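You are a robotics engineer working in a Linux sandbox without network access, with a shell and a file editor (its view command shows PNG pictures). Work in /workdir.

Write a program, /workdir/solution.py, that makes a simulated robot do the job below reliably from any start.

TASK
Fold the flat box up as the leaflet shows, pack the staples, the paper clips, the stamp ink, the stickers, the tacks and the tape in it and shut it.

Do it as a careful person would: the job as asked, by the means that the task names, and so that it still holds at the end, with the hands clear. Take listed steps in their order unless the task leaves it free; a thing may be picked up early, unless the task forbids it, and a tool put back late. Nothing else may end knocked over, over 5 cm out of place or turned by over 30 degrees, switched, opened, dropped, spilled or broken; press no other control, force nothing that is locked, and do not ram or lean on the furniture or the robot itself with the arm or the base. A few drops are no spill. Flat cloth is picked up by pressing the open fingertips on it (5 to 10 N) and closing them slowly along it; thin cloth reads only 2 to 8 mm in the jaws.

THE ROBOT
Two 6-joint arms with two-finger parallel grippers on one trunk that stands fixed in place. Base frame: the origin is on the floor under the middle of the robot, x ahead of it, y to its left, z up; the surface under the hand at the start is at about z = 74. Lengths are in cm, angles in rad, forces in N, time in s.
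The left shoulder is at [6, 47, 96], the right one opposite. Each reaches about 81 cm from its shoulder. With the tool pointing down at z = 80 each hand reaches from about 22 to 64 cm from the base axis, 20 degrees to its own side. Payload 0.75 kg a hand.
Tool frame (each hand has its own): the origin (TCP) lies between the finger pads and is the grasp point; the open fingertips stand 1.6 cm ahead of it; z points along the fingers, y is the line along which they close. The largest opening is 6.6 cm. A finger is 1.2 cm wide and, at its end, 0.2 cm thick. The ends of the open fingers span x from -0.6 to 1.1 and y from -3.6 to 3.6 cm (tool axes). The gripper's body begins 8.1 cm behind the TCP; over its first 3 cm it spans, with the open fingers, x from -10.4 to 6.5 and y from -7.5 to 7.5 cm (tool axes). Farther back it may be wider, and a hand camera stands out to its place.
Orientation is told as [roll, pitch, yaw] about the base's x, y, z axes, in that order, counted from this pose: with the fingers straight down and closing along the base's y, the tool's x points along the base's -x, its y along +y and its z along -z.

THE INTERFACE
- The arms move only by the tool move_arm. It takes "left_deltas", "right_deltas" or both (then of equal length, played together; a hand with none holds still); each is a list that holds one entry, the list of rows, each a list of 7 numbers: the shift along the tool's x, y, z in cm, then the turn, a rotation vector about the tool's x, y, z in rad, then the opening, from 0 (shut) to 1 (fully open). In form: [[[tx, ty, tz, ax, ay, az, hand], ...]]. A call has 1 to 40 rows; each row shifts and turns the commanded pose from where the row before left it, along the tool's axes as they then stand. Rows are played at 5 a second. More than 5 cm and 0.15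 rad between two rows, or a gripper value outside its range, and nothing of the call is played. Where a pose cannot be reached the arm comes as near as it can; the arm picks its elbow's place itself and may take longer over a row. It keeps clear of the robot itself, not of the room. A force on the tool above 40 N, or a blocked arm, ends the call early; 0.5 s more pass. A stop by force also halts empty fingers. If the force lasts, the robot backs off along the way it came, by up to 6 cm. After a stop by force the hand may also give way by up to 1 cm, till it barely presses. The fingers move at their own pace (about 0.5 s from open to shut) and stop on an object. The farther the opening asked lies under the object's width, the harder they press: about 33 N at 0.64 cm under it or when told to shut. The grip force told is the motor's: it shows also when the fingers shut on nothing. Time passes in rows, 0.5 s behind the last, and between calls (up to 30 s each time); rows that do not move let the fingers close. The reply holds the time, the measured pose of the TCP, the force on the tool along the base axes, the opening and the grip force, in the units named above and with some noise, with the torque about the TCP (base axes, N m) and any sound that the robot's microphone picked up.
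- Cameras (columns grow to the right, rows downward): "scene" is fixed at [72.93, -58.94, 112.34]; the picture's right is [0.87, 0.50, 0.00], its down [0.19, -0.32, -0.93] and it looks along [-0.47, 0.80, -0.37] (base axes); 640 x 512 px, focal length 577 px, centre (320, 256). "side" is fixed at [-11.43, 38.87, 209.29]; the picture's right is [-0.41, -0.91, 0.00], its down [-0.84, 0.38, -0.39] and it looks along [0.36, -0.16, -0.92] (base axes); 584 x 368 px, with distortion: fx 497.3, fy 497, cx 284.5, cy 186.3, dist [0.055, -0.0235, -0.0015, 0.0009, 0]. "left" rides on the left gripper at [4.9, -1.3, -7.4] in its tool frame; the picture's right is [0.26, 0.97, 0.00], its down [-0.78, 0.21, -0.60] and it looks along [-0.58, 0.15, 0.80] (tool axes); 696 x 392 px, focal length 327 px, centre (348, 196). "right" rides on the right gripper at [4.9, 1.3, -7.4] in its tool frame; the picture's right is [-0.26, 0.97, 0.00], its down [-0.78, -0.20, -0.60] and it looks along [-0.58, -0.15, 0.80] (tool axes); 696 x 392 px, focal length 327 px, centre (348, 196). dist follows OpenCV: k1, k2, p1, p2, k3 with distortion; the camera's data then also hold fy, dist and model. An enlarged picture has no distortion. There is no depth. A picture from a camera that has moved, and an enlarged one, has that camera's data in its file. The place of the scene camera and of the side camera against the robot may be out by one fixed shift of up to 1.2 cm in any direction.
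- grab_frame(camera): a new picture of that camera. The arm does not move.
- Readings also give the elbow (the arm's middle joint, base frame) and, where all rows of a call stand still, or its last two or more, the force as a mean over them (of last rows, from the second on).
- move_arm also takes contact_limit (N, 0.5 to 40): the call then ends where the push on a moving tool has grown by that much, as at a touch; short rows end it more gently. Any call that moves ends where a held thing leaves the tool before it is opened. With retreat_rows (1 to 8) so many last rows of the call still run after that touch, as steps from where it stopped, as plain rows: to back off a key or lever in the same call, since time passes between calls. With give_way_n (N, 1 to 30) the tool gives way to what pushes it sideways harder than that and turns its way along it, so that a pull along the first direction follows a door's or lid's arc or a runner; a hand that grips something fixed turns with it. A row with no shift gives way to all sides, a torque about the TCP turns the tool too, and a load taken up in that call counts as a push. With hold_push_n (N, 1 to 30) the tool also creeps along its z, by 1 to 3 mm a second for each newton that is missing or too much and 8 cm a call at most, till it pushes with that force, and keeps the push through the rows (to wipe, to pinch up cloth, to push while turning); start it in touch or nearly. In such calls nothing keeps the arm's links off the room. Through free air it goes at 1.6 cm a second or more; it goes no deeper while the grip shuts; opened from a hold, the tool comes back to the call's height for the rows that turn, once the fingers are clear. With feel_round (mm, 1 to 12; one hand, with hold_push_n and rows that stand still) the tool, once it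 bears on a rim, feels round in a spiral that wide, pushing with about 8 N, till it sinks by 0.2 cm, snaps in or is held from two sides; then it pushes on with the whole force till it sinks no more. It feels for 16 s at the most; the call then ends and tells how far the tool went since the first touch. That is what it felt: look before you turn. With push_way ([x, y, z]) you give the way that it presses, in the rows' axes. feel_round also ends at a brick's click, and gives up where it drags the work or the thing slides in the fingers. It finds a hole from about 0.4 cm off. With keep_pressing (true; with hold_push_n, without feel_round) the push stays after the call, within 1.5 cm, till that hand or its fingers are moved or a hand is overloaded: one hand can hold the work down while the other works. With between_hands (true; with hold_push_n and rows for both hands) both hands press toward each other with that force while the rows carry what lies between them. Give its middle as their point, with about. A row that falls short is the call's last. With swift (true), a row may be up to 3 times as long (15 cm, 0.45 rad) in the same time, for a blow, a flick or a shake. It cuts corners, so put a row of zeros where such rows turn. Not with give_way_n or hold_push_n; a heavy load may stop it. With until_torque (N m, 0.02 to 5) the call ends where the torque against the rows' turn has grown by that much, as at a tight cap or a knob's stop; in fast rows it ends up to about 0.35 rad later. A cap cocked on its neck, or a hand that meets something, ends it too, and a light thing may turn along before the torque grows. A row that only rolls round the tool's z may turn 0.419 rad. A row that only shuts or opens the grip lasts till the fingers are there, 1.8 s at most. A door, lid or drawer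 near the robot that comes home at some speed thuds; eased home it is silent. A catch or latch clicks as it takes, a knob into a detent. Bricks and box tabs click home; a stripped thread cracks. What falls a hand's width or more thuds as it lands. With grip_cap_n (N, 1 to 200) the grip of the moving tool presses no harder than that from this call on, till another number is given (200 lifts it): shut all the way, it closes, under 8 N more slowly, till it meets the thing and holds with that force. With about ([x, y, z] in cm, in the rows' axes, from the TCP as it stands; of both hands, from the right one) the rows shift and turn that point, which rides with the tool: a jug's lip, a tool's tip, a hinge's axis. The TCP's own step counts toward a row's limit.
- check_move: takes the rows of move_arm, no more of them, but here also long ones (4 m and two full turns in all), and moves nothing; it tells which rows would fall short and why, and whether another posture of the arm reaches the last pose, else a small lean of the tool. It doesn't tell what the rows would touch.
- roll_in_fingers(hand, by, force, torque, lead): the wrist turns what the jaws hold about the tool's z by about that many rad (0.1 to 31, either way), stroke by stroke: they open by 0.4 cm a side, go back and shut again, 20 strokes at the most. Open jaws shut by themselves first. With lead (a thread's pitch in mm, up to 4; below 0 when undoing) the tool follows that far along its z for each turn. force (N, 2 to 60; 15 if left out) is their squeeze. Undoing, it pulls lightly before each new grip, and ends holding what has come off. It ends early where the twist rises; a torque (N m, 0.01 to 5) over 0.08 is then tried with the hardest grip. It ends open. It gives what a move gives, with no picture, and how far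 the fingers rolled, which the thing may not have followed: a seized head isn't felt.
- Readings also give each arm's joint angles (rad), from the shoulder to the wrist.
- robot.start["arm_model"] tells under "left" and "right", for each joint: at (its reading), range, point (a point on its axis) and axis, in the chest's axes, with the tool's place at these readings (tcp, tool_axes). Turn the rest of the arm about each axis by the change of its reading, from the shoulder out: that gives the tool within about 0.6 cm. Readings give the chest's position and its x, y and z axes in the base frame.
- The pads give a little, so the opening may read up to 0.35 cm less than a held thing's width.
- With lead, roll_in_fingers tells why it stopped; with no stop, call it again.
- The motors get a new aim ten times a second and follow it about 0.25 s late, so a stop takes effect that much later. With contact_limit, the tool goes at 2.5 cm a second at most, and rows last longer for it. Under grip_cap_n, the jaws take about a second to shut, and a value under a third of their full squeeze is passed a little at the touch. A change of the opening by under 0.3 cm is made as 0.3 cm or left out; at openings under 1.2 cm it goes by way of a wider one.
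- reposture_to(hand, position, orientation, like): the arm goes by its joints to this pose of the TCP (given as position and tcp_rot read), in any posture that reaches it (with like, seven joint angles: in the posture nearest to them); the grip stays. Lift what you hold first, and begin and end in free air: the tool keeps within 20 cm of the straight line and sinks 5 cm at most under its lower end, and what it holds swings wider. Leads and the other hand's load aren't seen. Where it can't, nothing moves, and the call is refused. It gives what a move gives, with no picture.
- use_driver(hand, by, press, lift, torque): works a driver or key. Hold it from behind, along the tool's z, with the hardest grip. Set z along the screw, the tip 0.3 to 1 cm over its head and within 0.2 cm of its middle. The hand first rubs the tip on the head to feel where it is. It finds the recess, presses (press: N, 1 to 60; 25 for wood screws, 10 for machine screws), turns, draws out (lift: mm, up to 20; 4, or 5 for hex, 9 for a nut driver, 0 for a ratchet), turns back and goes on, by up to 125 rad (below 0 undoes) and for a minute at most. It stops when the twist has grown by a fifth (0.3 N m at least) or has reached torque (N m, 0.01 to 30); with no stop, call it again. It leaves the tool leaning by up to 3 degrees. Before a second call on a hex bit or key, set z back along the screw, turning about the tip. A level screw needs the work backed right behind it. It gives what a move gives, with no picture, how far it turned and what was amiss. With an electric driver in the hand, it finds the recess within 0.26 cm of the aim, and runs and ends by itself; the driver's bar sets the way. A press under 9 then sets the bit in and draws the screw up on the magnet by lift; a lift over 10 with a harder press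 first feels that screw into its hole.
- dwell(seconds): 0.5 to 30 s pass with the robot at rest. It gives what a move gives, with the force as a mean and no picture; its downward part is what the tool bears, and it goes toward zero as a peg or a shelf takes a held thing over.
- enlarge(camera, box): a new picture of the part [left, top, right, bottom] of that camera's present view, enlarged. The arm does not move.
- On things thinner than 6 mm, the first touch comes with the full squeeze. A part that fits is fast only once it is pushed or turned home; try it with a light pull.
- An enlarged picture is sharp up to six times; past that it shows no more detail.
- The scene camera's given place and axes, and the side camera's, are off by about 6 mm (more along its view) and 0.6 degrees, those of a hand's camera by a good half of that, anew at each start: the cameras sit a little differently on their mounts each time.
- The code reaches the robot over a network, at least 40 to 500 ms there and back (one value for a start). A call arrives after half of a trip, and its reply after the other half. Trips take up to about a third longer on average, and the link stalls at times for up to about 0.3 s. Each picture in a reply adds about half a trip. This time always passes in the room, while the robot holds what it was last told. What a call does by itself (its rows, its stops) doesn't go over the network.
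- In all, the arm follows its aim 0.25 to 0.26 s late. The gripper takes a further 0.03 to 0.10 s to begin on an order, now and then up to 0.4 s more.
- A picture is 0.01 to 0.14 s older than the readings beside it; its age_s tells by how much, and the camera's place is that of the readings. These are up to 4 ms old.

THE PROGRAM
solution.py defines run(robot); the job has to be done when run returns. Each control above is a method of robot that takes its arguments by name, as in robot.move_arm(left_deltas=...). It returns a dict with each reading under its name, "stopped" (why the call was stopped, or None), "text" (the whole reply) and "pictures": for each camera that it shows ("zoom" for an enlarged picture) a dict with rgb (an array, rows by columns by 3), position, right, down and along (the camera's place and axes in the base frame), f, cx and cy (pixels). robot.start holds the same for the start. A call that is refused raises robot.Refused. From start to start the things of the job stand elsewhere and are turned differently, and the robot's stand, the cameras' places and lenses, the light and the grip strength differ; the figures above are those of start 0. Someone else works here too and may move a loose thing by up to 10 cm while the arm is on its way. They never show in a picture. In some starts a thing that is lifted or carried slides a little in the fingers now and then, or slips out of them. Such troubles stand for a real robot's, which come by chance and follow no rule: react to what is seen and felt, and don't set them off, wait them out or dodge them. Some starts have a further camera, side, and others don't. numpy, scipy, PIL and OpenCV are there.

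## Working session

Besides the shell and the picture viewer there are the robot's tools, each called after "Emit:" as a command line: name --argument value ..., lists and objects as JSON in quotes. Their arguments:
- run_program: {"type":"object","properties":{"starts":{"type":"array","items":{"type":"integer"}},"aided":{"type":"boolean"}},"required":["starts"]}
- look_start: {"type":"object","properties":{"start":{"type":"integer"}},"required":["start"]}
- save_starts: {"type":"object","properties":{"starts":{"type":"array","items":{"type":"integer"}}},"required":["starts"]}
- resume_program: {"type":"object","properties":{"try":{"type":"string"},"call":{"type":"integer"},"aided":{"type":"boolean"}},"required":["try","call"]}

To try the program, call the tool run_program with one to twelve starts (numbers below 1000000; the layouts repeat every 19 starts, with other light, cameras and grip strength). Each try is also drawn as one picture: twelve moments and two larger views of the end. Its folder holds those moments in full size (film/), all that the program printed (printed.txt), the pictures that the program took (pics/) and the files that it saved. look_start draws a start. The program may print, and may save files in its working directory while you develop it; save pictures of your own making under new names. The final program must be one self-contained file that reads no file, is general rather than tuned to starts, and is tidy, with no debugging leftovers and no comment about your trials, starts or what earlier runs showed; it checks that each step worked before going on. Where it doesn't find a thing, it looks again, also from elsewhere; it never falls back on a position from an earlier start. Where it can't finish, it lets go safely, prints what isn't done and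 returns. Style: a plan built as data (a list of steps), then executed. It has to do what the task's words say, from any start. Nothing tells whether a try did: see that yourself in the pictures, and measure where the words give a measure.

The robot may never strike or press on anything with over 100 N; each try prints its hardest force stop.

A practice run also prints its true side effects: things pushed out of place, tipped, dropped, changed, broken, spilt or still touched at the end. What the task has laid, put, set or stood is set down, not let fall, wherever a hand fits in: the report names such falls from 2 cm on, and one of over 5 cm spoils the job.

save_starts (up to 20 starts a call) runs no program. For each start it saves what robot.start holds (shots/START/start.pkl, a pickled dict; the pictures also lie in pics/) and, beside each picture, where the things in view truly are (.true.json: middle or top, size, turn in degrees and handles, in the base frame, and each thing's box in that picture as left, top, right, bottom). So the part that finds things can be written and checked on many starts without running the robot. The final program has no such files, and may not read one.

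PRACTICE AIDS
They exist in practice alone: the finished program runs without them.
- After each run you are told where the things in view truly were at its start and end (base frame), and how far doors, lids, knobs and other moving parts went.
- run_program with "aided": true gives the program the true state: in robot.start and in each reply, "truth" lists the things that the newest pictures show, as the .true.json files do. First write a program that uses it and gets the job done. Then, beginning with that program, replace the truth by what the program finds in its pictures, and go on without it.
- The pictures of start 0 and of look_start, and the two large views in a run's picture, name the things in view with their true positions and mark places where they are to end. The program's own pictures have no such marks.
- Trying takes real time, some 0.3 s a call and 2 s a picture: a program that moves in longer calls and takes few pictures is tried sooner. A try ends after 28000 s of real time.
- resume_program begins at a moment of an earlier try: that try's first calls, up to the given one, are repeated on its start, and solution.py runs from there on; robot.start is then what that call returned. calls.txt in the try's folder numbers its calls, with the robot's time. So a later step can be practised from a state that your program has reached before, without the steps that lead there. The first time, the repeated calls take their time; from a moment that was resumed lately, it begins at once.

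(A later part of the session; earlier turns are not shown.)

```bash
cd /workdir; cat src/30_view.py src/40_blank.py src/45_matching.py src/50_looking.py
```

```text
# ---------------------------------------------------------------- pictures

GRID = np.dstack(np.meshgrid(np.arange(-10.0, 100.0), np.arange(-80.0, 100.0), [TABLE], indexing="ij"))


def ramp(values, low, high):
    return np.clip((values - low) / (high - low), 0, 1)


class View:
    """A picture, its colours told against the white of the table, and the camera that took it."""

    def __init__(self, picture, white=None):
        self.point = np.array(picture["position"], float)
        u, _, v = np.linalg.svd(np.column_stack([picture[k] for k in ("right", "down", "along")]))
        self.axes = u @ v
        self.focal, self.centre = picture["f"], np.array([picture["cx"], picture["cy"]], float) - 0.5
        smooth = cv2.GaussianBlur(np.asarray(picture["rgb"], np.float32), (0, 0), 0.8)
        self.size = np.array(smooth.shape[1::-1])
        self.white = self.palest(smooth) if white is None else white
        self.colour = smooth / self.white
        self.light = self.colour.mean(2)
        self.warmth = (self.colour[..., 0] - self.colour[..., 2]) / (3 * self.light + 0.03)
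        warm = ramp(self.warmth, 0.065, 0.1) * ramp(self.light, 0.25, 0.35) * (self.warmth < 0.25)
        # 1 where a pixel shows card, -1 where it shows something pale, 0 where it is too dark or too gaudy to tell.
        self.card = warm - ramp(-self.warmth, -0.065, -0.03) * ramp(self.light, 0.45, 0.55)

    @staticmethod
    def palest(image):
        pixels = image[::3, ::3].reshape(-1, 3)
        total = pixels.sum(1)
        bright = pixels[total > 0.75 * np.percentile(total, 95)]
        warmth = (bright[:, 0] - bright[:, 2]) / bright.sum(1)
        return np.median(bright[warmth < np.percentile(warmth, 30) + 0.04], 0)

    def project(self, points, camera=None):
        point, axes = camera or (self.point, self.axes)
        local = (points - point) @ axes
        return local[..., :2] / np.maximum(local[..., 2:], 0.5) * self.focal + self.centre

    def ahead(self, points, camera=None):
        point, axes = camera or (self.point, self.axes)
        return (points - point) @ axes[:, 2] > 1.5

    def sample(self, image, pixels):
        return cv2.remap(image, np.float32(pixels), None, cv2.INTER_LINEAR)

    def read_at(self, image, points):
        """What a picture shows at a sheet of points in the room."""
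        return self.sample(image, np.where(self.ahead(points)[..., None], self.project(points), -9))

    def on_plane(self, pixels, height):
        rays = np.c_[(pixels - self.centre) / self.focal, np.ones(len(pixels))] @ self.axes.T
        return self.point + rays * (height - self.point[2]) / np.minimum(rays[:, 2:], -0.01)

    def cover(self, shapes, camera=None, shrink=1):
        """The pixels that convex shapes cover, in a picture shrunk so many times."""
        mask = np.zeros(self.size[::-1] // shrink, np.uint8)
        for shape in shapes:
            shape = shape[self.ahead(shape, camera)]
            if len(shape) > 2:
                pixels = np.int32(((self.project(shape, camera) + 0.5) / shrink - 0.5) * 8)
                cv2.fillConvexPoly(mask, cv2.convexHull(pixels), 1, shift=3)
        return mask


def best_fit(evidence, shapes, yaws, allowed=True):
    """Where on the table's grid, and how turned, flat shapes cover the most of the evidence and border on the least."""
    best = (-np.inf,)
    for yaw in yaws:
        inside = np.zeros((91, 91), np.uint8)
        for shape in shapes:
            corners = np.array(shape) @ rot(Z, yaw)[:2, :2].T + 45
            cv2.fillPoly(inside, [np.int32(corners[:, ::-1] * 16)], 1, shift=4)
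        pattern = 2.0 * inside - cv2.dilate(inside, np.ones((9, 9), np.uint8))
        score = cv2.filter2D(evidence, -1, pattern / np.abs(pattern).sum(), borderType=cv2.BORDER_CONSTANT) * allowed
        cell = np.unravel_index(score.argmax(), score.shape)
        best = max(best, (score[cell], *GRID[cell][:2], yaw))
    return best


# ---------------------------------------------------------------- the box

# The box's own axes: x across it (to its right side), y from the front wall to the lid, z up,
# from the middle of its underside. Each panel: its parent, a point and the way of its crease, its outline.
CARD = 0.3


def mirrored(half):
    return half + [(-x, y) for x, y in half[::-1]]


PANELS = {
    "base": (None, None, None, mirrored([(10.15, -8.65), (10.15, 8.65)])),
    "front wall": ("base", (0, -8.65), (-1, 0), mirrored([(10.3, -14.05), (10.3, -8.65)])),
    "wall top": ("front wall", (0, -14.05), (-1, 0), mirrored([(9.9, -14.65), (9.9, -14.05)])),
    "inner wall": ("wall top", (0, -14.65), (-1, 0),
                   mirrored([(3.8, -19.8), (4.0, -20.1), (7.2, -20.1), (7.4, -19.8), (9.6, -19.8), (9.9, -14.65)])),
    "back wall": ("base", (0, 8.65), (1, 0), mirrored([(10.2, 8.65), (10.2, 14.05)])),
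    "lid": ("back wall", (0, 14.05), (1, 0), mirrored([(9.8, 14.05), (9.8, 30.45)])),
    "lid flap": ("lid", (0, 30.45), (1, 0), mirrored([(9.25, 30.45), (8.1, 34.95)])),
}
SIDE = [(10.15, -8.4), (15.5, -8.4), (15.5, 8.4), (10.15, 8.4)]
EAR = [(10.45, 8.4), (15.3, 8.4), (15.3, 12.4), (14.35, 14.36), (10.45, 14.36)]
WING = [(9.8, 14.7), (10.6, 14.9), (11.6, 15.5), (12.5, 16.5), (13.5, 18), (14.25, 19.65), (14.25, 28), (9.8, 29.75)]
for hand, s in HANDED.items():
    PANELS[f"{hand} side"] = ("base", (s * 10.15, 0), (0, -s), [(s * x, y) for x, y in SIDE][::s])
    PANELS[f"{hand} lid wing"] = ("lid", (s * 9.7, 0), (0, -s), [(s * x, y) for x, y in WING][::s])
    for end, t in (("front", -1), ("back", 1)):
        PANELS[f"{hand} {end} ear"] = (f"{hand} side", (0, t * 8.25), (t, 0), [(s * x, t * y) for x, y in EAR][::s * t])
CREASES = list(PANELS)[1:]


def trace(corners, step=0.7):
    """Points round a panel, corners included, and the way that its edge runs at each."""
    points, ways = [], []
    for a, b in zip(corners, np.roll(corners, -1, 0)):
        count = int(np.linalg.norm(b - a) / step) + 1
        points += [a + share * (b - a) for share in np.arange(count) / count]
        ways += [unit(b - a)] * count
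    return np.array(points), np.array(ways)


TRACES = [trace(np.c_[panel[3], np.zeros(len(panel[3]))]) for panel in PANELS.values()]
EDGE, EDGE_WAY = (np.concatenate(part) for part in zip(*TRACES))
OWNER = np.concatenate([[index] * len(points) for index, (points, _) in enumerate(TRACES)])
CUTS = np.flatnonzero(np.diff(OWNER)) + 1


class Box:
    """Where the box stands and how far each crease is bent."""

    def __init__(self, x, y, z, yaw, bends=(0.0,) * len(CREASES)):
        self.origin, self.yaw, self.bend = np.array([x, y, z], float), yaw, dict(zip(CREASES, bends))

    @property
    def axes(self):
        return rot(Z, self.yaw)

    @property
    def state(self):
        return np.array([*self.origin[:2], self.yaw, *self.bend.values()])

    def in_state(self, state):
        return Box(*state[:2], self.origin[2], state[2], state[3:])

    def take_state(self, state):
        self.origin[:2], self.yaw, self.bend = state[:2], state[2], dict(zip(CREASES, state[3:]))

    def at(self, *point):
        return self.origin + np.squeeze(np.array(point, float)) @ self.axes.T

    def place(self, pose):
        """A pose in the box's axes, told in the robot's."""
        return (self.at(pose[0]), self.axes @ pose[1], *pose[2:])

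    def edges(self):
        """The points round all panels as they now stand, the ways of their edges, and their panels' normals."""
        frames = {"base": (self.axes, self.origin + Z * CARD / 2)}
        for name, angle in self.bend.items():
            parent, point, way, _ = PANELS[name]
            (axes, origin), point, turn = frames[parent], np.array([*point, 0]), spin(np.radians(angle) * np.array([*way, 0]))
            frames[name] = axes @ turn, origin + axes @ (point - turn @ point)
        axes, origins = (np.array(part)[OWNER] for part in zip(*frames.values()))
        return np.einsum("nij,nj->ni", axes, EDGE) + origins, np.einsum("nij,nj->ni", axes, EDGE_WAY), axes[:, :, 2]

    def panels(self):
        return np.split(self.edges()[0], CUTS)

    def slopes(self):
        """How the points round the panels move with each number of the state."""
        points = self.edges()[0]
        return np.stack([self.in_state(self.state + step).edges()[0] - points for step in np.eye(len(self.state)) * 0.01], 1) * 100

    @property
    def above(self):
        """A height at which the hand passes over the box."""
        return max(self.edges()[0][:, 2].max() + 4.5, self.origin[2] + 9)


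# ---------------------------------------------------------------- finding the box in pictures

def skyline(view, edges, camera=None):
    """The points of the box that stand out against the background: their numbers, places, pixels and outward normals."""
    points, ways, normals = edges
    eye = (camera or (view.point, view.axes))[0]
    points = points + normals * np.sign(((eye - points) * normals).sum(1))[:, None] * CARD / 2
    mask, pixels = view.cover(np.split(points, CUTS), camera), view.project(points, camera)
    along = view.project(points + 0.05 * ways, camera) - pixels
    across = along[:, ::-1] * [1, -1] / (np.linalg.norm(along, axis=1)[:, None] + 1e-9)
    gaps = np.array([1.5, 3, 6, 9])[:, None, None] * across
    one, other = (view.sample(mask, pixels + k * gaps) for k in (1, -1))
    outward = 1.0 * (other[:2].all(0) & ~one.any(0)) - (one[:2].all(0) & ~other.any(0))
    inside = np.all((pixels > 10) & (pixels < view.size - 10), 1) & view.ahead(points, camera)
    kept = np.flatnonzero((outward != 0) & inside)
    return kept, points[kept], pixels[kept], (across * outward[:, None])[kept]


def card_ends(view, pixels, normals, reach):
    """For pixels near the card's edge: whether it is found within reach along each normal, and how far out."""
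    steps = np.arange(-reach - 4, reach + 4.01, 0.5)
    line = pixels[:, None] + steps[:, None] * normals[:, None]
    warmth, card = view.sample(view.warmth, line), view.sample(view.card, line)
    drop = (warmth[:, 4:-12] - warmth[:, 12:-4]) * (card[:, :-16] > 0.3) * (card[:, 16:] < -0.3)
    best, rows = drop.argmax(1), np.arange(len(pixels))
    near = best[:, None] + 7 + np.arange(-4, 5)
    weight = np.clip((warmth[:, :-2] - warmth[:, 2:])[rows[:, None], near], 0, None) ** 2 + 1e-12
    return drop[rows, best] > 0.05, (steps[near + 1] * weight).sum(1) / weight.sum(1)


def spot_blank(view, near=None):
    """The flat blank as one picture shows it, and how well it fits."""
    yaws = range(-60, 61, 4) if near is None else near.yaw + np.arange(-12, 13, 3)
    allowed = np.linalg.norm(GRID - (SHOULDER["left"] if near is None else near.origin), axis=2) < (70 if near is None else 14)
    fit, x, y, yaw = best_fit(view.read_at(view.card, GRID), [panel[3] for panel in PANELS.values()], yaws, allowed)
    return Box(x, y, TABLE, yaw), fit


def lock_on_blank(view, box):
    """Matches the blank's rim in a hand camera's picture whose place is known only roughly."""
    change, edges = np.zeros(6), box.edges()

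    def camera(x):
        return view.point + x[:3], spin(x[3:]) @ view.axes

    def misfit(x):
        return np.r_[((view.project(points, camera(x)) - pixels) * normals).sum(1), x[:3] * 0.5, x[3:] * 5]

    for reach in (30, 20, 12, 6, 4):
        _, points, pixels, normals = skyline(view, edges, camera(change))
        if len(points) < 10:
            return np.zeros((0, 3)), np.zeros((0, 2)), np.zeros((0, 2))
        found, out = card_ends(view, pixels, normals, reach)
        points, pixels, normals = points[found], (pixels + out[:, None] * normals)[found], normals[found]
        change = least_squares(misfit, change, loss="cauchy", f_scale=max(0.5, reach / 6)).x
    good = np.abs(misfit(change)[:-6]) < 0.8
    return (points[good] - box.origin) @ box.axes, pixels[good], normals[good]


def calibrate(rig, box, matches):
    """Finds both arms' joint offsets and camera mounts, and the blank's place, from matched rims; tells each picture's misfit."""
    arms = (rig.left, rig.right)
    start = np.r_[rig.left.offset, rig.left.mount, rig.right.offset, rig.right.mount, box.origin, box.yaw]
    spread = np.tile(np.r_[0.02, 0.015, 0.015, 0.05, 0.05, 0.05, [0.25] * 3, [0.006] * 3], 2)

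    def gaps(x):
        blank, own = Box(*x[24:]), dict(zip(arms, x[:24].reshape(2, 2, 6)))
        return [((view.project(blank.origin + rim @ blank.axes.T, view.arm.camera(view.joints, *own[view.arm])) - pixels) * normals).sum(1)
                for view, (rim, pixels, normals) in matches]

    x = least_squares(lambda x: np.r_[np.concatenate(gaps(x)) * 0.3, x[:24] / spread, (x[26] - TABLE) * 5], start,
                      loss="soft_l1", x_scale=np.r_[spread, 1, 1, 1, 1]).x
    for arm, (offset, mount) in zip(arms, x[:24].reshape(2, 2, 6)):
        arm.goal, arm.offset, arm.mount = arm.goal + offset - arm.offset, offset, mount
    box.origin, box.yaw = x[24:27], x[27]
    return np.array([np.mean(np.abs(own)) for own in gaps(x)])


def rough_state(box, views, worked, wide):
    """The state in which the box covers the most card and the least table, near its last one or, if wide, farther off."""
    halves, before = [cv2.resize(view.card, view.size // 2, interpolation=cv2.INTER_AREA) for view in views], box.state
    slots = [3 + CREASES.index(name) for name in worked]

    def score(state):
        panels = box.in_state(state).panels()
        covered = sum(half[view.cover(panels, shrink=2) > 0].sum() for view, half in zip(views, halves))
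        return covered - np.sum(((state - before)[:3] * [2, 2, 1]) ** 2) - 0.5 * np.abs(state - before)[3:].sum()

    steps, starts = np.zeros(len(before)), [before]
    steps[:3] = 2, 2, 4
    if wide:
        starts += [before + np.r_[x, y, np.zeros(len(before) - 2)] for x, y in product((-7, 7), repeat=2)]
    state = max((climb(score, start, steps, 0.25) for start in starts), key=lambda found: found[1])[0]
    for group in [slots] if len(slots) < 3 else [[slot] for slot in slots]:
        trials = np.tile(state, (12 ** len(group), 1))
        trials[:, group] = list(product(range(0, 120, 10), repeat=len(group)))
        state = max(trials, key=score)
    steps[slots] = 16
    return climb(score, state, steps / 2, 0.2)[0]


def edge_slopes(view, points, normals, slopes, camera=None):
    """How far each point moves along its normal in the picture with each number of the box's state."""
    moved = view.project(points[:, None] + 0.01 * slopes, camera) - view.project(points, camera)[:, None]
    return np.einsum("nkp,np->nk", moved, normals) * 100


def refine_state(box, views, state, spread):
    """Draws the box's edges onto the card's; tells the state, how well it is known, and which share of the edges fit."""
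    start = state
    for reach in (9, 6, 4, 3, 3):
        guess = box.in_state(state)
        edges, slopes = guess.edges(), guess.slopes()
        known, pull, agreed, denied = np.diag(spread ** -2.0), (start - state) / spread ** 2, 0, 0
        for view in views:
            kept, points, pixels, normals = skyline(view, edges)
            if len(kept):
                found, out = card_ends(view, pixels, normals, reach)
                slope, weight = edge_slopes(view, points, normals, slopes[kept]), found * EDGE_WEIGHT / (1 + (out * 2.5 / reach) ** 2)
                known, pull = known + slope.T * weight @ slope, pull + slope.T @ (weight * out)
                inner, outer = view.sample(view.card, pixels + np.array([-4, 4])[:, None, None] * normals)
                agreed, denied = agreed + found.sum(), denied + np.sum(~found & ((inner < -0.5) | (outer > 0.5)))
        state = state + np.linalg.solve(known, pull)
    return np.r_[state[:3], np.maximum(state[3:], 0)], known, agreed / (agreed + denied + 5)


EDGE_WEIGHT = 0.05


# ---------------------------------------------------------------- looking round

SLANTS = list(product(range(-120, 121, 30), (-15, 5, 25), (-25, 0, 25)))
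OVERLOOKS = {"left": [(27, 30, 109, 18), (34, 14, 106, 10), (34, 48, 108, 10)],
             "right": [(28, -14, 109, 18), (34, -20, 106, 0), (34, -36, 108, 10), (28, -2, 104, 10)]}


def stations(arm, targets, distances, floor, slants=SLANTS):
    """The postures above a height from which the hand's camera sees one of the targets over the fingers."""
    (place, turned), found = arm.bracket, []
    for target, far, (yaw, pitch, roll) in product(targets, distances, slants):
        axes = rot(Z, yaw) @ rot(Y, pitch) @ rot(X, roll) @ DOWN
        pose = target - far * axes @ turned @ unit([0, -0.25, 1]) - axes @ place, axes
        q = (postures(arm.side, *pose) or [None])[0]
        if within_limits(q, 0.15) and q[4] > 0.35 and hull(pose)[:, 2].min() > floor and arm.rig.room.clearance(hull(pose)).min() > 1.5:
            found.append(q)
    return found


def look_from(arm, q, floor):
    arm.travel(q, floor, SPAN)
    return arm.picture()


def overlook(arm, x, y, z, pitch):
    return look_from(arm, postures(arm.side, np.array([x, y, z], float), rot(Y, pitch) @ DOWN)[0], z - 12)


def lookouts(arm, box, count):
    """Postures, as unlike as can be, from which the hand's camera sees much of the flat blank's rim."""
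    edges, found = box.edges(), []
    for q in stations(arm, [box.at(0, y, 0) for y in (-12, -3, 8, 20)], (24, 31, 38), box.above):
        camera = arm.camera(q - arm.offset)
        rim = skyline(arm.lens, edges, camera)[1]
        found.append((np.sum(np.linalg.norm(rim[arm.unhidden(q, rim)] - camera[0], axis=1) ** -0.5), q, camera[1]))
    found = sorted(found, key=lambda item: -item[0])[:max(len(found) // 2, count)]
    chosen = found[:1]
    while found and len(chosen) < count:
        chosen.append(max(found, key=lambda item: min(np.linalg.norm(item[2] - other[2]) + np.linalg.norm(item[1][:3] - other[1][:3])
                                                      for other in chosen)))
    tour, left = [arm.goal], [item[1] for item in chosen]
    while left:
        tour.append(left.pop(int(np.argmin([np.abs(q - tour[-1]).max() for q in left]))))
    return tour[1:]


def leaning_board(x, y, yaw, lean):
    return np.array([x, y, TABLE]), rot(Z, yaw) @ rot(Y, lean)


def find_leaflet(box, views):
    """The leaning plane beyond the blank on which the views agree about the leaflet's brown drawings, or None."""
    brown = [view.card * (1 - cv2.dilate(view.cover(box.panels()), np.ones((11, 11), np.uint8))) for view in views]

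    def votes(plane, step):
        foot, axes = leaning_board(plane[0], box.origin[1], *plane[1:])
        along, up = np.meshgrid(np.arange(-20, 35, step), np.arange(1, 28, step))
        points = foot + np.dstack([0 * up, along, up]) @ axes.T
        seen = np.array([view.read_at(image, points) for view, image in zip(views, brown)])
        return np.clip(np.clip(seen, 0, 1).sum(0) - 1 + 2 * np.clip(seen, -1, 0).sum(0), 0, None) * step ** 2, along

    def score(plane, step=0.5):
        return votes(plane, step)[0].sum() * (1 - ((plane[2] - 30) / 40) ** 2)

    planes = product(box.edges()[0][:, 0].max() + np.arange(-4, 25, 1.5), (-12, -6, 0, 6, 12), (20, 30, 40))
    start = np.array(max(planes, key=lambda plane: score(plane, 1.5)))
    ways = np.array([[1, 0, 0], [0.4, 3, 0], [-1, 0, 4]])
    found, best = climb(lambda shares: score(start + shares @ ways), np.zeros(3), np.ones(3), 0.1)
    if best < 60:
        return None
    plane = start + found @ ways
    (weight, along), (foot, axes) = votes(plane, 0.5), leaning_board(plane[0], box.origin[1], *plane[1:])
    return foot + axes[:, 1] * np.percentile(along[weight > 0.1], [2, 98]).mean(), axes


def find_tray(views):
    """The middle and the axes of the dark tray under the coloured goods, or None."""
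    dark, gaudy = [], []
    for view in views:
        hue, strength, value = cv2.split(cv2.cvtColor(view.colour, cv2.COLOR_RGB2HSV))
        free = view.arm.unhidden(view.joints + view.arm.offset, GRID.reshape(-1, 3)).reshape(GRID.shape[:2])
        bright = np.float32((strength > 0.35) & (value > 0.3) & ((hue > 100) | (hue < 12)))
        gaudy.append(view.read_at(bright, GRID + Z * 2) * free)
        dark.append(view.read_at(np.where(view.card > 0.5, -1, 1 - 2 * ramp(view.light, 0.5, 0.6)) * (view.light > 0.22), GRID + Z) * free)
    evidence = np.sum(dark, 0) / np.maximum(np.abs(dark).sum(0), 1)
    allowed = cv2.blur(np.max(gaudy, 0), (19, 19)) * 19 ** 2 > 12
    fit, x, y, yaw = best_fit(evidence, [TRAY_HALF * [(1, 1), (-1, 1), (-1, -1), (1, -1)]], range(0, 180, 3), allowed)
    log('tray',round(fit,2),x,y,yaw)
    return (np.array([x, y, TABLE]), rot(Z, yaw)) if fit > 0.5 else None


def inspect(arm, box, panels, worked=(), floor=0.0):
    """Looks at the box until it is known where these panels are; the worked creases may have any angle."""
    spread = np.array([3, 3, 6] + [40 if name in worked else 5 if box.bend[name] > 8 else 1 for name in CREASES], float)
    watched = np.isin(OWNER, [list(PANELS).index(name) for name in panels])
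    views, state, known = [], box.state, np.diag(spread ** -2)
    for turn in range(6):
        guess = box.in_state(state)
        edges, slopes, height = guess.edges(), guess.slopes(), max(guess.above, floor)
        moment = np.einsum("nki,nli->kl", slopes[watched], slopes[watched]) / watched.sum()

        def doubt(known):
            return np.trace(np.linalg.solve(known, moment)) ** 0.5

        def cost(q):
            camera = arm.camera(q - arm.offset)
            kept, points, _, normals = skyline(arm.lens, edges, camera)
            slope = edge_slopes(arm.lens, points, normals, slopes[kept], camera)[arm.unhidden(q, points)]
            away = np.abs(q - arm.goal).max()
            return np.log(doubt(known + slope.T @ slope * EDGE_WEIGHT)) + 0.25 * away + 5 * (turn > 0 and away < 0.3)

        target = edges[0][watched].mean(0)
        places = stations(arm, [target, (target + guess.at(0, 6, 2)) / 2], (22, 29, 36) if turn < 2 else (32, 40, 48), height)
        if not places:
            break
        views.append(look_from(arm, min(sorted(places, key=lambda q: np.abs(q - arm.goal).max())[:200], key=cost), height))
        for wide in (False, True):
            found, known, fit = refine_state(box, views, rough_state(box, views, worked, wide), spread)
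            if fit > 0.88:
                break
        surprise = np.max(np.abs(found - box.state) / np.r_[2.5, 2.5, 5, [15] * len(CREASES)])
        log(f'[fit {fit:.2f} d {doubt(known):.2f} s {surprise:.1f}{" wide"*wide}]',end=' ')
        if fit < 0.8:
            views, known = views[-1:] if len(views) > 1 else views, np.diag(spread ** -2)
        elif doubt(known) < 0.1 + 0.03 * turn and (len(views) > 1 or surprise < 1):
            box.take_state(found)
            return
        else:
            state = found
    raise Trouble("the box is not seen clearly")
```

```bash
cd /workdir; cat src/60_folding.py src/70_goods.py
```

```text
# ---------------------------------------------------------------- folding flaps

def rest_after(angle):
    """Where a crease springs back to after it has been bent so far."""
    return 0.59 * angle


class Flap:
    """A flap that rises from a panel lying on the table, and one place along its crease to work at."""

    def __init__(self, box, crease, out, width, sense=1):
        self.box, self.width, self.sense, self.press = box, width, sense, 16
        self.hinge, self.out = np.array([*crease, 0.0]), np.array([*out, 0.0])
        self.in_line = unit((box.at(self.hinge) - SHOULDER["left"]) * [1, 1, 0]) @ box.axes @ self.out > cos(22)

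    def edge(self, angle, short=0.0):
        """How far out and how high the flap's underside is at its free edge."""
        along, off = self.width - short, CARD / 2
        return np.array([along * cos(angle) + off * sin(angle), off + along * sin(angle) - off * cos(angle)])

    def hand(self, place, lean, across=0.0, opening=None):
        """The pose with the fingers' end at (out, height), leaning over the parent panel; across > 0 means the inner finger."""
        axes = self.box.axes @ rot(np.cross(self.out, Z), lean) @ frame(-Z, -self.sense * self.out)
        point = self.box.at(self.hinge + place[0] * self.out + place[1] * Z)
        way = unit((by_tip(point, axes, self.sense * across)[0] - SHOULDER["left"]) * [1, 1, 0])
        if self.in_line:
            aside = -np.degrees(np.arctan(np.cross(way, Z) @ axes[:, 2] / (np.cross(way, Z) @ axes[:, 0])))
            axes, point = axes @ rot(Y, aside), point + Z * 0.5 * abs(sin(aside))
        pose = by_tip(point, axes, self.sense * across)
        return pose if opening is None else (*pose, opening)

    def finger(self, arm, which):
        """How far out and how high the inner (1) or the outer (-1) finger's end is."""
        point, axes = arm.pose()
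        end = point + axes @ [TIP_X, which * self.sense * arm.reading("opening") / 2, TIP_Z] - self.box.at(self.hinge)
        return np.array([end @ self.box.axes @ self.out, end[2]])

    def key_poses(self, angle):
        """The poses that a stroke passes through, as far as room and reach go."""
        start = self.edge(angle)[0] + 0.5 - SPAN / 2 if angle else self.width - 2.8
        return [self.hand((start, 7), 0), self.hand((start, CARD / 2), -2), self.hand((-1.5, CARD), 49, 2.0, 4.0)]

    def straddle(self, arm, angle, doubt):
        """Comes down astride the flap and pins its parent; a raised flap is first drawn in by its edge. Tells where the pin is."""
        reach, height = self.edge(angle)
        wide = SPAN if angle else min(SPAN, reach + 1.3)
        beside = reach - 0.1 * height if angle else reach + (wide - reach) * 0.4
        if angle:
            arm.move(*[self.hand((reach + doubt + 0.3, z), -2, -SPAN / 2, SPAN) for z in (height + 1, 1.0)], grip_cap_n=200)
            self.hinge -= self.out * doubt
        pin = np.array([beside - wide, CARD])
        arm.move(self.hand(pin + [0, 0.6], -2, wide / 2, wide), step=1.5 if angle else 2.5, grip_cap_n=200)
        arm.settle()
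        arm.push = (-Z * self.press, self.sense * wide / 4)
        arm.move(self.hand(pin, -2.3, wide / 2), step=0.3)
        self.press = np.clip(self.press + 0.8 * (26 - arm.reading("contact_force")[2]), 12, 24)
        log(tell('press', arm, self), end=' ')
        return np.array([pin[0], np.clip(self.finger(arm, 1)[1], 0, 0.6)])


def lever(arm, flap, angle, doubt, lean=49):
    """One finger holds the parent panel down while the other levers the flap up by its edge; tells how far, or None."""
    pin = flap.straddle(arm, angle, doubt)
    reach, height = flap.edge(angle)
    least = reach - 1.2
    arm.grip(least, grip_cap_n=8 if angle else 10)
    gap, reached = arm.reading("opening"), None
    if gap > least + 0.5:
        flap.hinge += flap.out * (flap.finger(arm, -1)[0] - reach + 0.1 * height + 0.1)
        log(tell('shut', arm, flap), end=' ')
        pin[0] = flap.finger(arm, 1)[0]
        arm.push = (-Z * (flap.press + 2) - flap.box.axes @ flap.out * (0 if angle else 7), flap.sense * gap / 2)
        shares = np.r_[0, np.linspace(0, 1, 15)[1:] ** 1.3]
        arm.move(*[flap.hand(pin, share * (lean + 2.5) - 2.5, gap / 2 - 0.3 * share) for share in shares], turn=0.147)
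        arm.hold(2.5)
        gap, moved = arm.reading("opening"), flap.finger(arm, 1)[0] - pin[0]
        if not angle:
            flap.hinge += flap.out * moved
        else:
            pin[0] += moved
        if gap > least + 0.3 or angle:
            reached = lean + np.degrees(np.arccos(np.clip((gap + 0.5 + pin[0] * cos(lean)) / flap.width, 0, 0.9)) if angle else np.arcsin(-pin[0] * sin(lean) / flap.width))
        log(tell(f'tilt {reached and round(reached)}', arm, flap))
        arm.push, eased = Arm.push, min(gap + 1.0, SPAN)
        arm.move(flap.hand(pin, lean, gap / 2, gap), flap.hand(pin + [0, 0.3], lean, eased / 2, eased), turn=0.147, grip_cap_n=200)
    arm.push = Arm.push
    arm.move(flap.hand(pin + [1.0, 2.5], 20 if reached else 0, SPAN / 2, SPAN), turn=0.147, grip_cap_n=200)
    return reached


def fold(arm, flap, angle, doubt, to, hold=6):
    """One finger holds the parent panel down while the other folds a raised flap over and lets it come back; tells how far."""
    pin, height = flap.straddle(arm, angle, doubt), flap.edge(angle)[1]

    def between(a):
        edge, face = flap.edge(a) - pin, flap.edge(a, 1.6) - pin
        early = np.degrees(np.arctan2(edge[1], edge[0]) - np.arcsin(min(height * (1 - (a - angle) / 150) / np.linalg.norm(edge), 1)))
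        lean = np.clip(np.degrees(np.arctan2(face[1], face[0])), 0, 50)
        lean = np.clip(early, 0, lean) if a < 115 else lean
        across, up = np.array([cos(lean), sin(lean)]), np.array([-sin(lean), cos(lean)])
        points = np.array([flap.edge(a, short) - pin for short in np.linspace(0, flap.width, 40)])
        points = points[points @ up > -0.05]
        gap = min(np.max(points @ across - 0.1 * points @ up) - 0.2, SPAN)
        return flap.hand(pin, lean, gap / 2, gap), edge @ across

    arc = []
    for a in np.linspace(angle, to, int((to - angle) / 9) + 2)[1:]:
        pose, room = between(a)
        if room < 0.35:
            break
        arc.append(pose)
        reached = a
    arm.push = (-Z * (flap.press + 3), flap.sense * 2.0)
    arm.move(*arc, turn=0.147, step=1.0)
    log(tell(f'over {reached:.0f}', arm, flap), end=' ')
    arm.hold(hold)
    log(tell('held', arm, flap), end=' ')
    arm.push = (-Z * 12, flap.sense * 2.0)
    arm.move(*[between(a)[0] for a in np.linspace(reached, rest_after(reached) - 8, 6)[1:]], turn=0.147, step=1.0)
    log(tell('back', arm, flap))
    arm.push = Arm.push
    arm.move(flap.hand((flap.edge(rest_after(reached))[0] - 0.8, 3), 5, 0, SPAN), flap.hand((0, 7), 0), turn=0.147)
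    return reached


def ear_path(box, s, t, sense, to=154):
    """The poses that pinch an ear of a raised side (s: left -1, right 1; t: front -1, back 1) and turn it in."""
    hand = "left" if s < 0 else "right"
    begin = box.bend[f"{hand} {'front' if t < 0 else 'back'} ear"]
    turning = [on_ear(box, s, t, sense, a, 80) for a in begin + (to - begin) * np.linspace(0, 1, 29)[1:] ** 0.6]
    return [on_ear(box, s, t, sense, begin, min(box.bend[f"{hand} side"], 92)), *turning]


def on_ear(box, s, t, sense, angle, side):
    tilt = rot(Y, s * (90 - side))
    point = [s * 10.15, 0, CARD / 2] + tilt @ [-s * 4.3 * sin(angle), t * (8.25 + 4.3 * cos(angle)), 3.55]
    return (*box.place(by_tip(point, tilt @ rot(Z, s * t * angle) @ frame(-Z, sense * X))), 0)


def pinch(arm, pose, opening):
    """Goes to a pose with the fingers open and shuts them on the card."""
    arm.move((*pose[:2], opening))
    arm.grip(0, grip_cap_n=200)
    if arm.reading("opening") < 0.1:
        arm.grip(opening)
        raise Trouble(f"the {arm.side} hand missed the card")


def hold_down(arm, pose, force):
    """Presses the open fingers on the card and leaves them there."""
    arm.move(backed(pose, 0.7))
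    arm.push = (-Z * force, 0.0)
    arm.move(pose, step=0.3)


def on_floor(box, u, v, across):
    return (*box.place(by_tip((u, v, CARD), frame(-Z, across))), SPAN)


# ---------------------------------------------------------------- the double front wall

def on_inner_wall(wall, bend, radius):
    """How far out and how high a spot on the inner wall's outer face is."""
    top, way = wall + bend / 2, wall + bend
    return np.array([5.4 * cos(wall) + 0.6 * cos(top) + radius * cos(way) + CARD / 2 * sin(way),
                     CARD / 2 + 5.4 * sin(wall) + 0.6 * sin(top) + radius * sin(way) - CARD / 2 * cos(way)])


def roll_path(box, u=-6.0, lean=40):
    """The poses in which a leaning hand scoops up the front wall, rolls the inner wall over the ears and leaves it."""
    wall = Flap(box, (u, -8.65), (0, -1), 5.4, -1)
    wall.in_line, edge = False, on_inner_wall(0, 20, 5.15)[0]
    path = [wall.hand(place, -lean, 0, 0) for place in ((edge + 1.5, 2.0), (edge + 1.2, 0.45), (edge - 0.5, 0.45))]
    for state in ((12, 38, 4.0), (30, 48, 3.8), (50, 58, 3.6), (68, 68, 3.5), (80, 80, 3.4), (83, 100, 3.2), (84, 120, 3.0),
                  (85, 135, 2.8), (87, 142, 2.8)):
        place = on_inner_wall(*state)
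        gap = ((0.9 if state[0] < 87 else 0.6) - place[0]) / cos(lean) if state[0] > 75 else max(0.0, min(state[0] - 30, 40) / 10)
        path.append(wall.hand(place, -lean, gap / 2, gap))
    return path + [wall.hand(place + away, -lean, 2.5, 5.5) for away in ((0.3, 0.6), (4, 6))]


def astride_front(box, u, v, z, gap, lean=0):
    return (*box.place(by_tip((u, v, z), rot(X, -lean) @ frame(-Z, Y))), gap)


# ---------------------------------------------------------------- the lid

def on_lid(wall, bend, along, depth=0.0):
    """Where a spot is (y, z) that lies so far along the lid from its crease and so far off its middle plane, inwards."""
    way = wall + bend
    return np.array([8.65 + 5.4 * cos(wall) + along * cos(way) - depth * sin(way),
                     CARD / 2 + 5.4 * sin(wall) + along * sin(way) + depth * cos(way)])


def behind_lid(box, wall, bend, lean, sense, u=2.0, short=2.5):
    """The pose of a shut hand that carries the lid from behind: by its edge at first, then on its face."""
    way = max(90 - lean, wall + bend)
    place = on_lid(wall, bend, 16.5, -CARD / 2) - short * np.array([cos(way), sin(way)]) + 0.6 * np.array([cos(lean), -sin(lean)]) * sin(way)
    return (*box.place(by_tip((u, place[0], max(place[1], 0.8)), rot(X, -lean) @ frame(-Z, sense * X))), 0)


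def on_wing(box, s, lift, sense):
    """The pose that pinches a wing's far end while the lid is lifted so far."""
    tilt, hinge = rot(X, lift), np.array([0, 8.65, CARD / 2])
    inward = rot(Y, -s * 7)
    point = hinge + tilt @ ([s * 9.7, 25.0 - 8.65, 0] + inward @ [0, 0, 2.4])
    return (*box.place(by_tip(point, tilt @ inward @ rot(X, -20) @ frame(-Z, sense * X))), 0)


def on_side(box, s, v, lean, sense):
    """The pose that pinches a raised side."""
    return (*box.place(by_tip((s * 10.2, v, 3.7), rot(X, lean) @ frame(-Z, sense * X))), 0)


def from_front(box, place, sense):
    """The pose of a shut hand that leans out of the lid's way, its end at (y, z)."""
    return (*box.place(by_tip((0, *place), rot(X, 48) @ frame(-Z, sense * Y))), 0)


def on_flap(lid, bend):
    """A spot (y, z) on the outside of the lid's flap."""
    way = 90 + lid + bend
    return on_lid(90, lid, 16.4) + 3.0 * np.array([cos(way), sin(way)]) + 0.3 * np.array([sin(way), -cos(way)])


def astride_lid(box, wall, bend, sense):
    """The pose of an open hand with one finger on the lid and the other behind the back wall."""
    lean, place = np.interp(wall + bend, (65, 140), (50, 35)), on_lid(wall, bend, 5.5, -CARD / 2)
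    place[0] = max(place[0], 3.6)
    return (*box.place(by_tip((0, *place), rot(X, -lean) @ frame(-Z, sense * Y), -sense * SPAN / 2)), SPAN)


# ---------------------------------------------------------------- the goods

# Length, width and height; the span of hues; the place in the box.
GOODS = {
    "staples": ((5.0, 2.8, 1.8), (115, 170), (5.6, -2.9)),
    "paper clips": ((5.4, 3.6, 2.0), (205, 236), (-5.4, -2.5)),
    "stamp ink": ((5.6, 2.6, 2.6), (245, 285), (0.0, 3.3)),
    "stickers": ((4.0, 4.0, 1.8), (42, 60), (5.8, 2.6)),
    "tacks": ((4.2, 3.2, 2.0), (-20, 14), (-5.9, 3.0)),
    "tape": ((4.2, 4.2, 1.8), (33, 42), (0.2, -2.2)),
}


class Good:
    """One of the goods as it was seen: the middle of its foot, its yaw, and its size as it lies."""

    def __init__(self, name, place, yaw, size):
        self.name, self.place, self.yaw, self.size = name, np.array(place, float), yaw, np.array(size)

    def corners(self):
        turns = np.arange(0, 360, 22.5)
        plan = np.c_[cos(turns), sin(turns)] if self.name == "tape" else np.array([(1, 1), (-1, 1), (-1, -1), (1, -1)])
        return self.place + np.array([(*corner, z) for corner in plan / 2 for z in (0, 1)]) * self.size @ rot(Z, self.yaw).T

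    def clearance(self, points):
        local = np.abs((points - self.place) @ rot(Z, self.yaw)) - self.size * [0.5, 0.5, 1]
        return local.max(-1)

    def inside(self, box):
        """Whether it lies in the box, clear of where the lid's wings and flap will come."""
        return bool(np.all(np.abs((self.corners() - box.origin) @ box.axes) < [9.4, 7.6, 5.0]))


def floor_at(room, box, point):
    local = (point - box.origin) @ box.axes
    return TABLE + (TRAY_FLOOR if room.off_tray(point) < 0 else CARD if abs(local[0]) < 10 and -9 < local[1] < 31 else 0)


def spot_good(room, box, view, name):
    """One of the goods as a picture shows it and how well its shape fits; None where it does not show."""
    size, (low, high), _ = GOODS[name]
    hue, strength, value = cv2.split(cv2.cvtColor(view.colour, cv2.COLOR_RGB2HSV))
    hue, slack = (hue + 40) % 360 - 40, 5 * (30 < low < 60)
    painted = np.uint8((hue > low - slack) & (hue < high + slack) & (strength > 0.3) & (value > 0.22))
    if slack:
        painted &= (cv2.dilate(view.cover(box.panels()), np.ones((7, 7), np.uint8)) == 0) | (view.warmth > 0.24)
    painted = cv2.morphologyEx(painted, cv2.MORPH_OPEN, np.ones((2, 2), np.uint8))
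    reach = int(0.7 * view.focal / (view.point[2] - TABLE)) * 2 + 1
    count, labels = cv2.connectedComponents(cv2.dilate(painted, cv2.getStructuringElement(cv2.MORPH_ELLIPSE, (reach, reach))))
    found = []
    for label in range(1, count):
        rows, columns = np.nonzero((labels == label) & (painted > 0))
        outline = cv2.convexHull(np.int32(np.c_[columns, rows]))
        ground = view.on_plane(outline[:, 0], TABLE + 1.4)
        middle = (ground.min(0) + ground.max(0)) / 2
        if 6 < cv2.contourArea(np.float32(ground[:, :2])) < 60 and room.support(middle) > -10 and low < np.median(hue[rows, columns]) < high:
            found.append(fit_good(view, name, size, outline, [*middle[:2], floor_at(room, box, middle)]))
    return max(found, key=lambda item: item[1], default=None)


def fit_good(view, name, size, outline, place):
    """Lays a thing's shape over an outline in a picture: upright if that fits, else on the face that fits best."""
    outline = np.float32(outline)

    def overlap(pose, lying):
        shape = cv2.convexHull(np.float32(view.project(Good(name, [*pose[:2], place[2]], pose[2], lying).corners())))
        common = cv2.intersectConvexConvex(shape, outline)[0]
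        return common / (cv2.contourArea(shape) + cv2.contourArea(outline) - common)

    faces = [size] if name == "tape" else [size, (size[0], size[2], size[1]), (size[1], size[2], size[0])]
    fits = [(*climb(lambda pose: overlap(pose, lying), [*place[:2], yaw], [0.5, 0.5, 15], 0.1), lying)
            for lying in faces for yaw in (0, 45, 90, 135)]
    pose, fit, lying = max(fits, key=lambda item: item[1] + 0.06 * (item[2] is size))
    return Good(name, [*pose[:2], place[2]], pose[2], lying), fit


def grasp(place, yaw, lean, opening):
    """The pose that holds a thing standing at a place, leaning along it."""
    axes = rot(Z, yaw) @ rot(Y, lean) @ DOWN
    return (*by_tip(place + Z * (0.5 + 0.7 * abs(sin(lean))) + 0.4 * abs(sin(lean)) * axes[:, 2] * [1, 1, 0], axes), opening)


def takings(rig, arm, good, others, leans, turns=(0, 180)):
    """The ways in which an arm can take a thing, the best first: (worth, pose, turn, lean, width)."""
    found = []
    for turn, lean in product(range(0, 360, 45) if good.name == "tape" else turns, leans):
        width = good.size[1 if turn % 180 == 0 else 0]
        for spare in (2.4, 1.4):
            pose = grasp(good.place, good.yaw + turn, lean, min(width + spare, SPAN))
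            hand = hull(pose)
            free = min([other.clearance(hand).min() for other in others] + [rig.room.clearance(hand, False).min(), 1])
            reach = leeway(arm.side, *pose[:2])
            if free > -0.3 and reach > 0 and arm.posture_for([backed(pose, 6), pose]) is not None:
                found.append((min(reach, 3) + 4 * free + spare - abs(lean) / 12 - width + good.size[1] - arm.effort([pose]) / 2, pose, turn, lean, width))
    return sorted(found, key=lambda item: -item[0])


def free_slot(box, good, others):
    """The place in the box nearest to a thing's own at which it and the fingers are clear of what is in there."""
    wanted, half = np.array(GOODS[good.name][2]), good.size[:2] / 2
    around = np.array(list(product((-1, -0.5, 0, 0.5, 1), repeat=2)))
    outline = np.r_[np.c_[around * (half + 0.1), np.ones(25)], [(0, k * (half[1] + 0.9), 1) for k in (1, -1)]]
    slots = [slot for slot in wanted + np.array(list(product(np.arange(-12, 12.1, 0.5), np.arange(-7, 7.1, 0.5))))
             if np.all(np.abs(slot - [0, 0.2]) + half < [8.4, 5.2])]
    slots.sort(key=lambda slot: np.linalg.norm(slot - wanted))
    return box.at(*next((slot for slot in slots if all(other.clearance(box.at(outline + [*slot, 0])).min() > 0 for other in others)), wanted), CARD)


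def packing(rig, box, good, others):
    """The poses in which the left hand takes a thing and sets it in the box, and its width; None if it is out of reach."""
    slot = free_slot(box, good, others)
    square = good.size[0] == good.size[1]
    for worth, pose, _, lean, width in takings(rig, rig.left, good, others, (0, 10, -10, 20, -20), range(0, 360, 90 if square else 180)):
        putting = rig.left.easiest([[grasp(slot, box.yaw + turn, lean, width)] for turn in (0, 180)])
        if rig.left.posture_for([backed(putting[0], 9), *putting]) is not None:
            return pose, putting[0], width
    return None


def handing(rig, box, good, others):
    """The poses in which the right hand brings a thing within the left one's reach, and its width."""
    room = rig.room
    spots = np.array([(x, y, TABLE) for x in np.arange(20, 50, 1.5) for y in np.arange(-16, 26, 1.5)])
    off = room.off_tray(spots)
    spots[off < 0, 2] += TRAY_FLOOR
    edges = box.edges()[0]
    free = np.minimum.reduce([np.abs(off) - 3.6, room.support(spots) - 1, np.linalg.norm(spots[:, None, :2] - edges[:, :2], axis=2).min(1) - 7,
                              np.abs((spots - box.origin) @ box.axes)[:, :2].max(1) - 15, *[other.clearance(spots) - 4 for other in others]])
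    spots, free = spots[free > 0], free[free > 0]

    def margin(side, yaw, lean):
        pose = grasp(np.zeros(3), yaw, lean, SPAN)
        return np.minimum(leeway(side, spots + pose[0], pose[1]), room.clearance(spots[:, None] + hull(pose), False).min(1))

    found = []
    for worth, pose, turn, lean, width in takings(rig, rig.right, good, others, (0, 15, -15, 30, -30, 45, -45), (0, 90, 180, 270)):
        for yaw in range(0, 360, 45):
            left = np.max([margin("left", yaw - turn + k, tilt) - abs(tilt) / 15 for k in (0, 180) for tilt in (0, 20, -20)], 0)
            least = np.minimum(left, margin("right", yaw, lean))
            score = worth + 2 * np.minimum(least, 3) + np.minimum(free, 1.5) - 20 * (least < 0.3)
            if len(spots):
                found.append((score.max(), pose, grasp(spots[score.argmax()], yaw, lean, width), width))
    for _, pose, putting, width in sorted(found, key=lambda item: -item[0]):
        if rig.right.posture_for([backed(putting, 6), putting]) is not None:
            return pose, putting, width
    raise Trouble("neither hand can bring the thing to the box")


def take(arm, pose, width):
    arm.move(pose, step=1.5)
    arm.grip(0, grip_cap_n=20)
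    if abs(arm.reading("opening") + 0.1 - width) > 0.45:
        arm.grip(pose[2])
        raise Trouble("the thing is not between the fingers as it was seen")
    arm.rise(pose[0][2] + 3)


def put(arm, pose, width, floor):
    arm.begin([pose], None, floor)
    arm.move((pose[0] + Z, pose[1]))
    if arm.reading("opening") < width - 0.8:
        raise Trouble("the thing has slipped out of the fingers")
    arm.settle()
    arm.move(pose[:2], step=0.4)
    arm.grip(width + 0.9)
    arm.move(backed(pose[:2], 4))
```

```bash
cd /workdir; cat src/75_placing.py src/90_run.py
```

```text
# ---------------------------------------------------------------- where the box has to stand

def carried(box, places, points):
    """Points that go with the box, for each of many places (x, y, yaw) of it; and the turns."""
    turns = Rotation.from_euler("z", places[:, 2:] - box.yaw, degrees=True).as_matrix()
    origins = np.c_[places[:, :2], np.full(len(places), box.origin[2])]
    return (np.asarray(points) - box.origin) @ turns.transpose(0, 2, 1) + origins[:, None], turns


def footing(room, box, places):
    """By how much the box, standing at each place, stays clear of other things and on the table."""
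    base = carried(box, places, box.at(np.c_[PANELS["base"][3], np.zeros(4)]))[0]
    return np.minimum(room.clearance(carried(box, places, box.edges()[0][::3])[0]).min(1), room.support(base).min(1) + 2)


def elbow_room(room, box, needs, places):
    """By how much the hands, with the box at each place, stay within reach and clear of other things on their best paths."""
    def margin(side, path):
        points, turns = carried(box, places, [pose[0] for pose in path])
        reach = leeway(side, points, turns[:, None] @ np.array([pose[1] for pose in path]))
        borne = np.where(points[..., 2] < TABLE + 2.5, room.support(points) + 3, np.inf)
        hands = carried(box, places, np.concatenate([hull(pose) for pose in path]))[0]
        return np.minimum(np.minimum(reach, borne).min(1), room.clearance(hands).min(1))

    return np.min([np.full(len(places), 9.0)] + [np.max([margin(side, path) for path in paths], 0) for side, paths in needs], 0)


def workable(rig, needs):
    return all(any(rig.arms[side].posture_for(path) is not None for path in paths) for side, paths in needs)


def rate_places(room, box, steps, places):
    """The places that will do for the first step, and that step's margin at each; those that also suit the next steps come first."""
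    room_left = elbow_room(room, box, steps[0].needs(box), places)
    places, room_left = places[room_left > -1], room_left[room_left > -1]
    if len(places):
        room_left = np.minimum(room_left, 1.5 * footing(room, box, places))
    worth = 4 * np.minimum(room_left, 1.5) + np.minimum(room_left, 4) - np.linalg.norm((places - box.state[:3]) * [0.1, 0.1, 0.05], axis=1)
    lasting = room_left.copy()
    for step in steps[1:]:
        still = lasting > 0
        if still.any():
            lasting[still] = np.minimum(lasting[still], elbow_room(room, box, step.needs(box), places[still]))
            worth += 0.4 * np.clip(lasting, 0, 2.5)
    order = np.argsort(-worth)
    order = order[room_left[order] > -1]
    return places[order], room_left[order]


def best_places(room, box, steps):
    rough = np.array(list(product(np.arange(22, 60, 1.0), np.arange(0, 50, 2.0), np.arange(-28, 29, 4.0))))
    places = rate_places(room, box, steps, rough[np.abs(rough - box.state[:3]).max(1) < 32])[0]
    if not len(places):
        return places, np.zeros(0)
    fine = np.array(list(product(np.arange(-0.75, 1, 0.25), (-1, 0, 1), (-2, -1, 0, 1, 2))))
    return rate_places(room, box, steps, np.r_[np.concatenate([place + fine for place in places[:3]]), places[3:300:3]])


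def slide_path(rig, box, place):
    """The poses in which the left hand slides the box to a place, by a raised side or by pressing on its floor; None if it cannot."""
    places = np.linspace(box.state[:3], place, 5)
    clear = footing(rig.room, box, places)
    if clear.min() < min(clear[0], clear[-1], 0.5) - 0.4:
        return None
    sides = [s for hand, s in HANDED.items() if box.bend[f"{hand} side"] > 70]
    pinches = [on_side(box, s, v, 0, sense) for s in sides for v in (3, -3) for sense in (1, -1)]
    presses = [on_floor(box, u, v, across) for u, v in ((0, 5), (5, 5), (-5, 5), (0, 14), (5, 0), (-5, 14)) for across in (X, -X, Y, -Y)
               if len(sides) < 2 or v > 9]
    for holds in (pinches, presses):
        paths = [[Box(x, y, box.origin[2], yaw).place(((pose[0] - box.origin) @ box.axes, box.axes.T @ pose[1], pose[2])) for x, y, yaw in places]
                 for pose in holds if elbow_room(rig.room, box, [("left", [[pose]])], places).min() > 0.5]
        efforts = [rig.left.effort(path) + 0.15 * np.linalg.norm(path[0][0] - box.at(0, 6, 0)) for path in paths]
        if paths and min(efforts) < np.inf:
            return paths[int(np.argmin(efforts))]
    return None


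def slide(arm, box, path, place):
    pressing = path[0][2] > 0
    arm.begin(path, SPAN if pressing else 4.5, box.above)
    if pressing:
        hold_down(arm, path[0], 12)
    else:
        pinch(arm, path[0], 4.5)
    arm.move(*path[1:], step=1.5, turn=0.05)
    arm.push = Arm.push
    if not pressing:
        arm.settle(0.2, 2)
        arm.grip(3.0)
    box.take_state(np.r_[place, box.state[3:]])
    arm.rise(box.above)


def better_place(rig, box, steps):
    """Where the box should be slid to for the first of some steps, with the path for it; None if it may stay."""
    needs = steps[0].needs(box)
    here = elbow_room(rig.room, box, needs, box.state[None, :3])[0] if workable(rig, needs) else -np.inf
    if here > 0.8:
        return None
    for place, margin in list(zip(*best_places(rig.room, box, steps)))[:150]:
        if margin > max(here + 0.4, -0.6) and workable(rig, steps[0].needs(box.in_state(np.r_[place, box.state[3:]]))):
            path = slide_path(rig, box, place)
            if path:
                log(f'\n  slide {box.state[:3]} -> {place} margin {here:.1f} -> {margin:.1f}')
                return path, place
    if here < -0.6:
        raise Trouble("there is no room for the hands")
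    return None


# ---------------------------------------------------------------- the plan

def make_plan():
    left_side = Raise("left side")
    return [
        FindBlank(),
        FindSurroundings(),
        Raise("right side"),
        MakeWay("right lid wing", left_side),
        left_side,
        TurnEar("left", "front"),
        TurnEar("left", "back"),
        TurnEar("right", "back"),
        TurnEar("right", "front"),
        Raise("inner wall"),
        RollFrontWall(),
        ClickTabs(),
        Raise("left lid wing"),
        Raise("right lid wing"),
        Raise("lid flap"),
        *[Pack(good) for good in GOODS],
        Raise("left lid wing"),
        Raise("right lid wing"),
        StandLid(),
        ShutLid(),
    ]


def carry_out(job, steps):
    """Tries the first of the steps until it is seen to be done; tells what stands in its way, or None."""
    step, slides, trouble = steps[0], 0, "it did not come about"
    while True:
        try:
            step.look(job)
            report(job,step) #dev
            if step.done(job):
                return None
            if step.tried >= step.tries:
                return trouble
            move = slides < 3 and step.needs(job.box) and better_place(job.rig, job.box, steps)
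            if move:
                slides += 1
                job.right.park(job.above)
                slide(job.left, job.box, *move)
                continue
            step.attempt(job)
        except (Trouble, job.rig.robot.Refused) as error:
            trouble = str(error)
            log('\n  !! TROUBLE',trouble) #dev
            job.let_go()
            if step.tried >= step.tries:
                return trouble
        step.tried, slides = step.tried + 1, 0


def run(robot):
    job, plan = Job(robot), make_plan()
    for index, step in enumerate(plan):
        trouble = carry_out(job, plan[index:])
        if trouble:
            print(f"Could not {step.name}: {trouble}. Not done: {'; '.join(later.name for later in plan[index:])}.")
            break
    else:
        print("The box is folded, packed and shut.")
    job.let_go()
```

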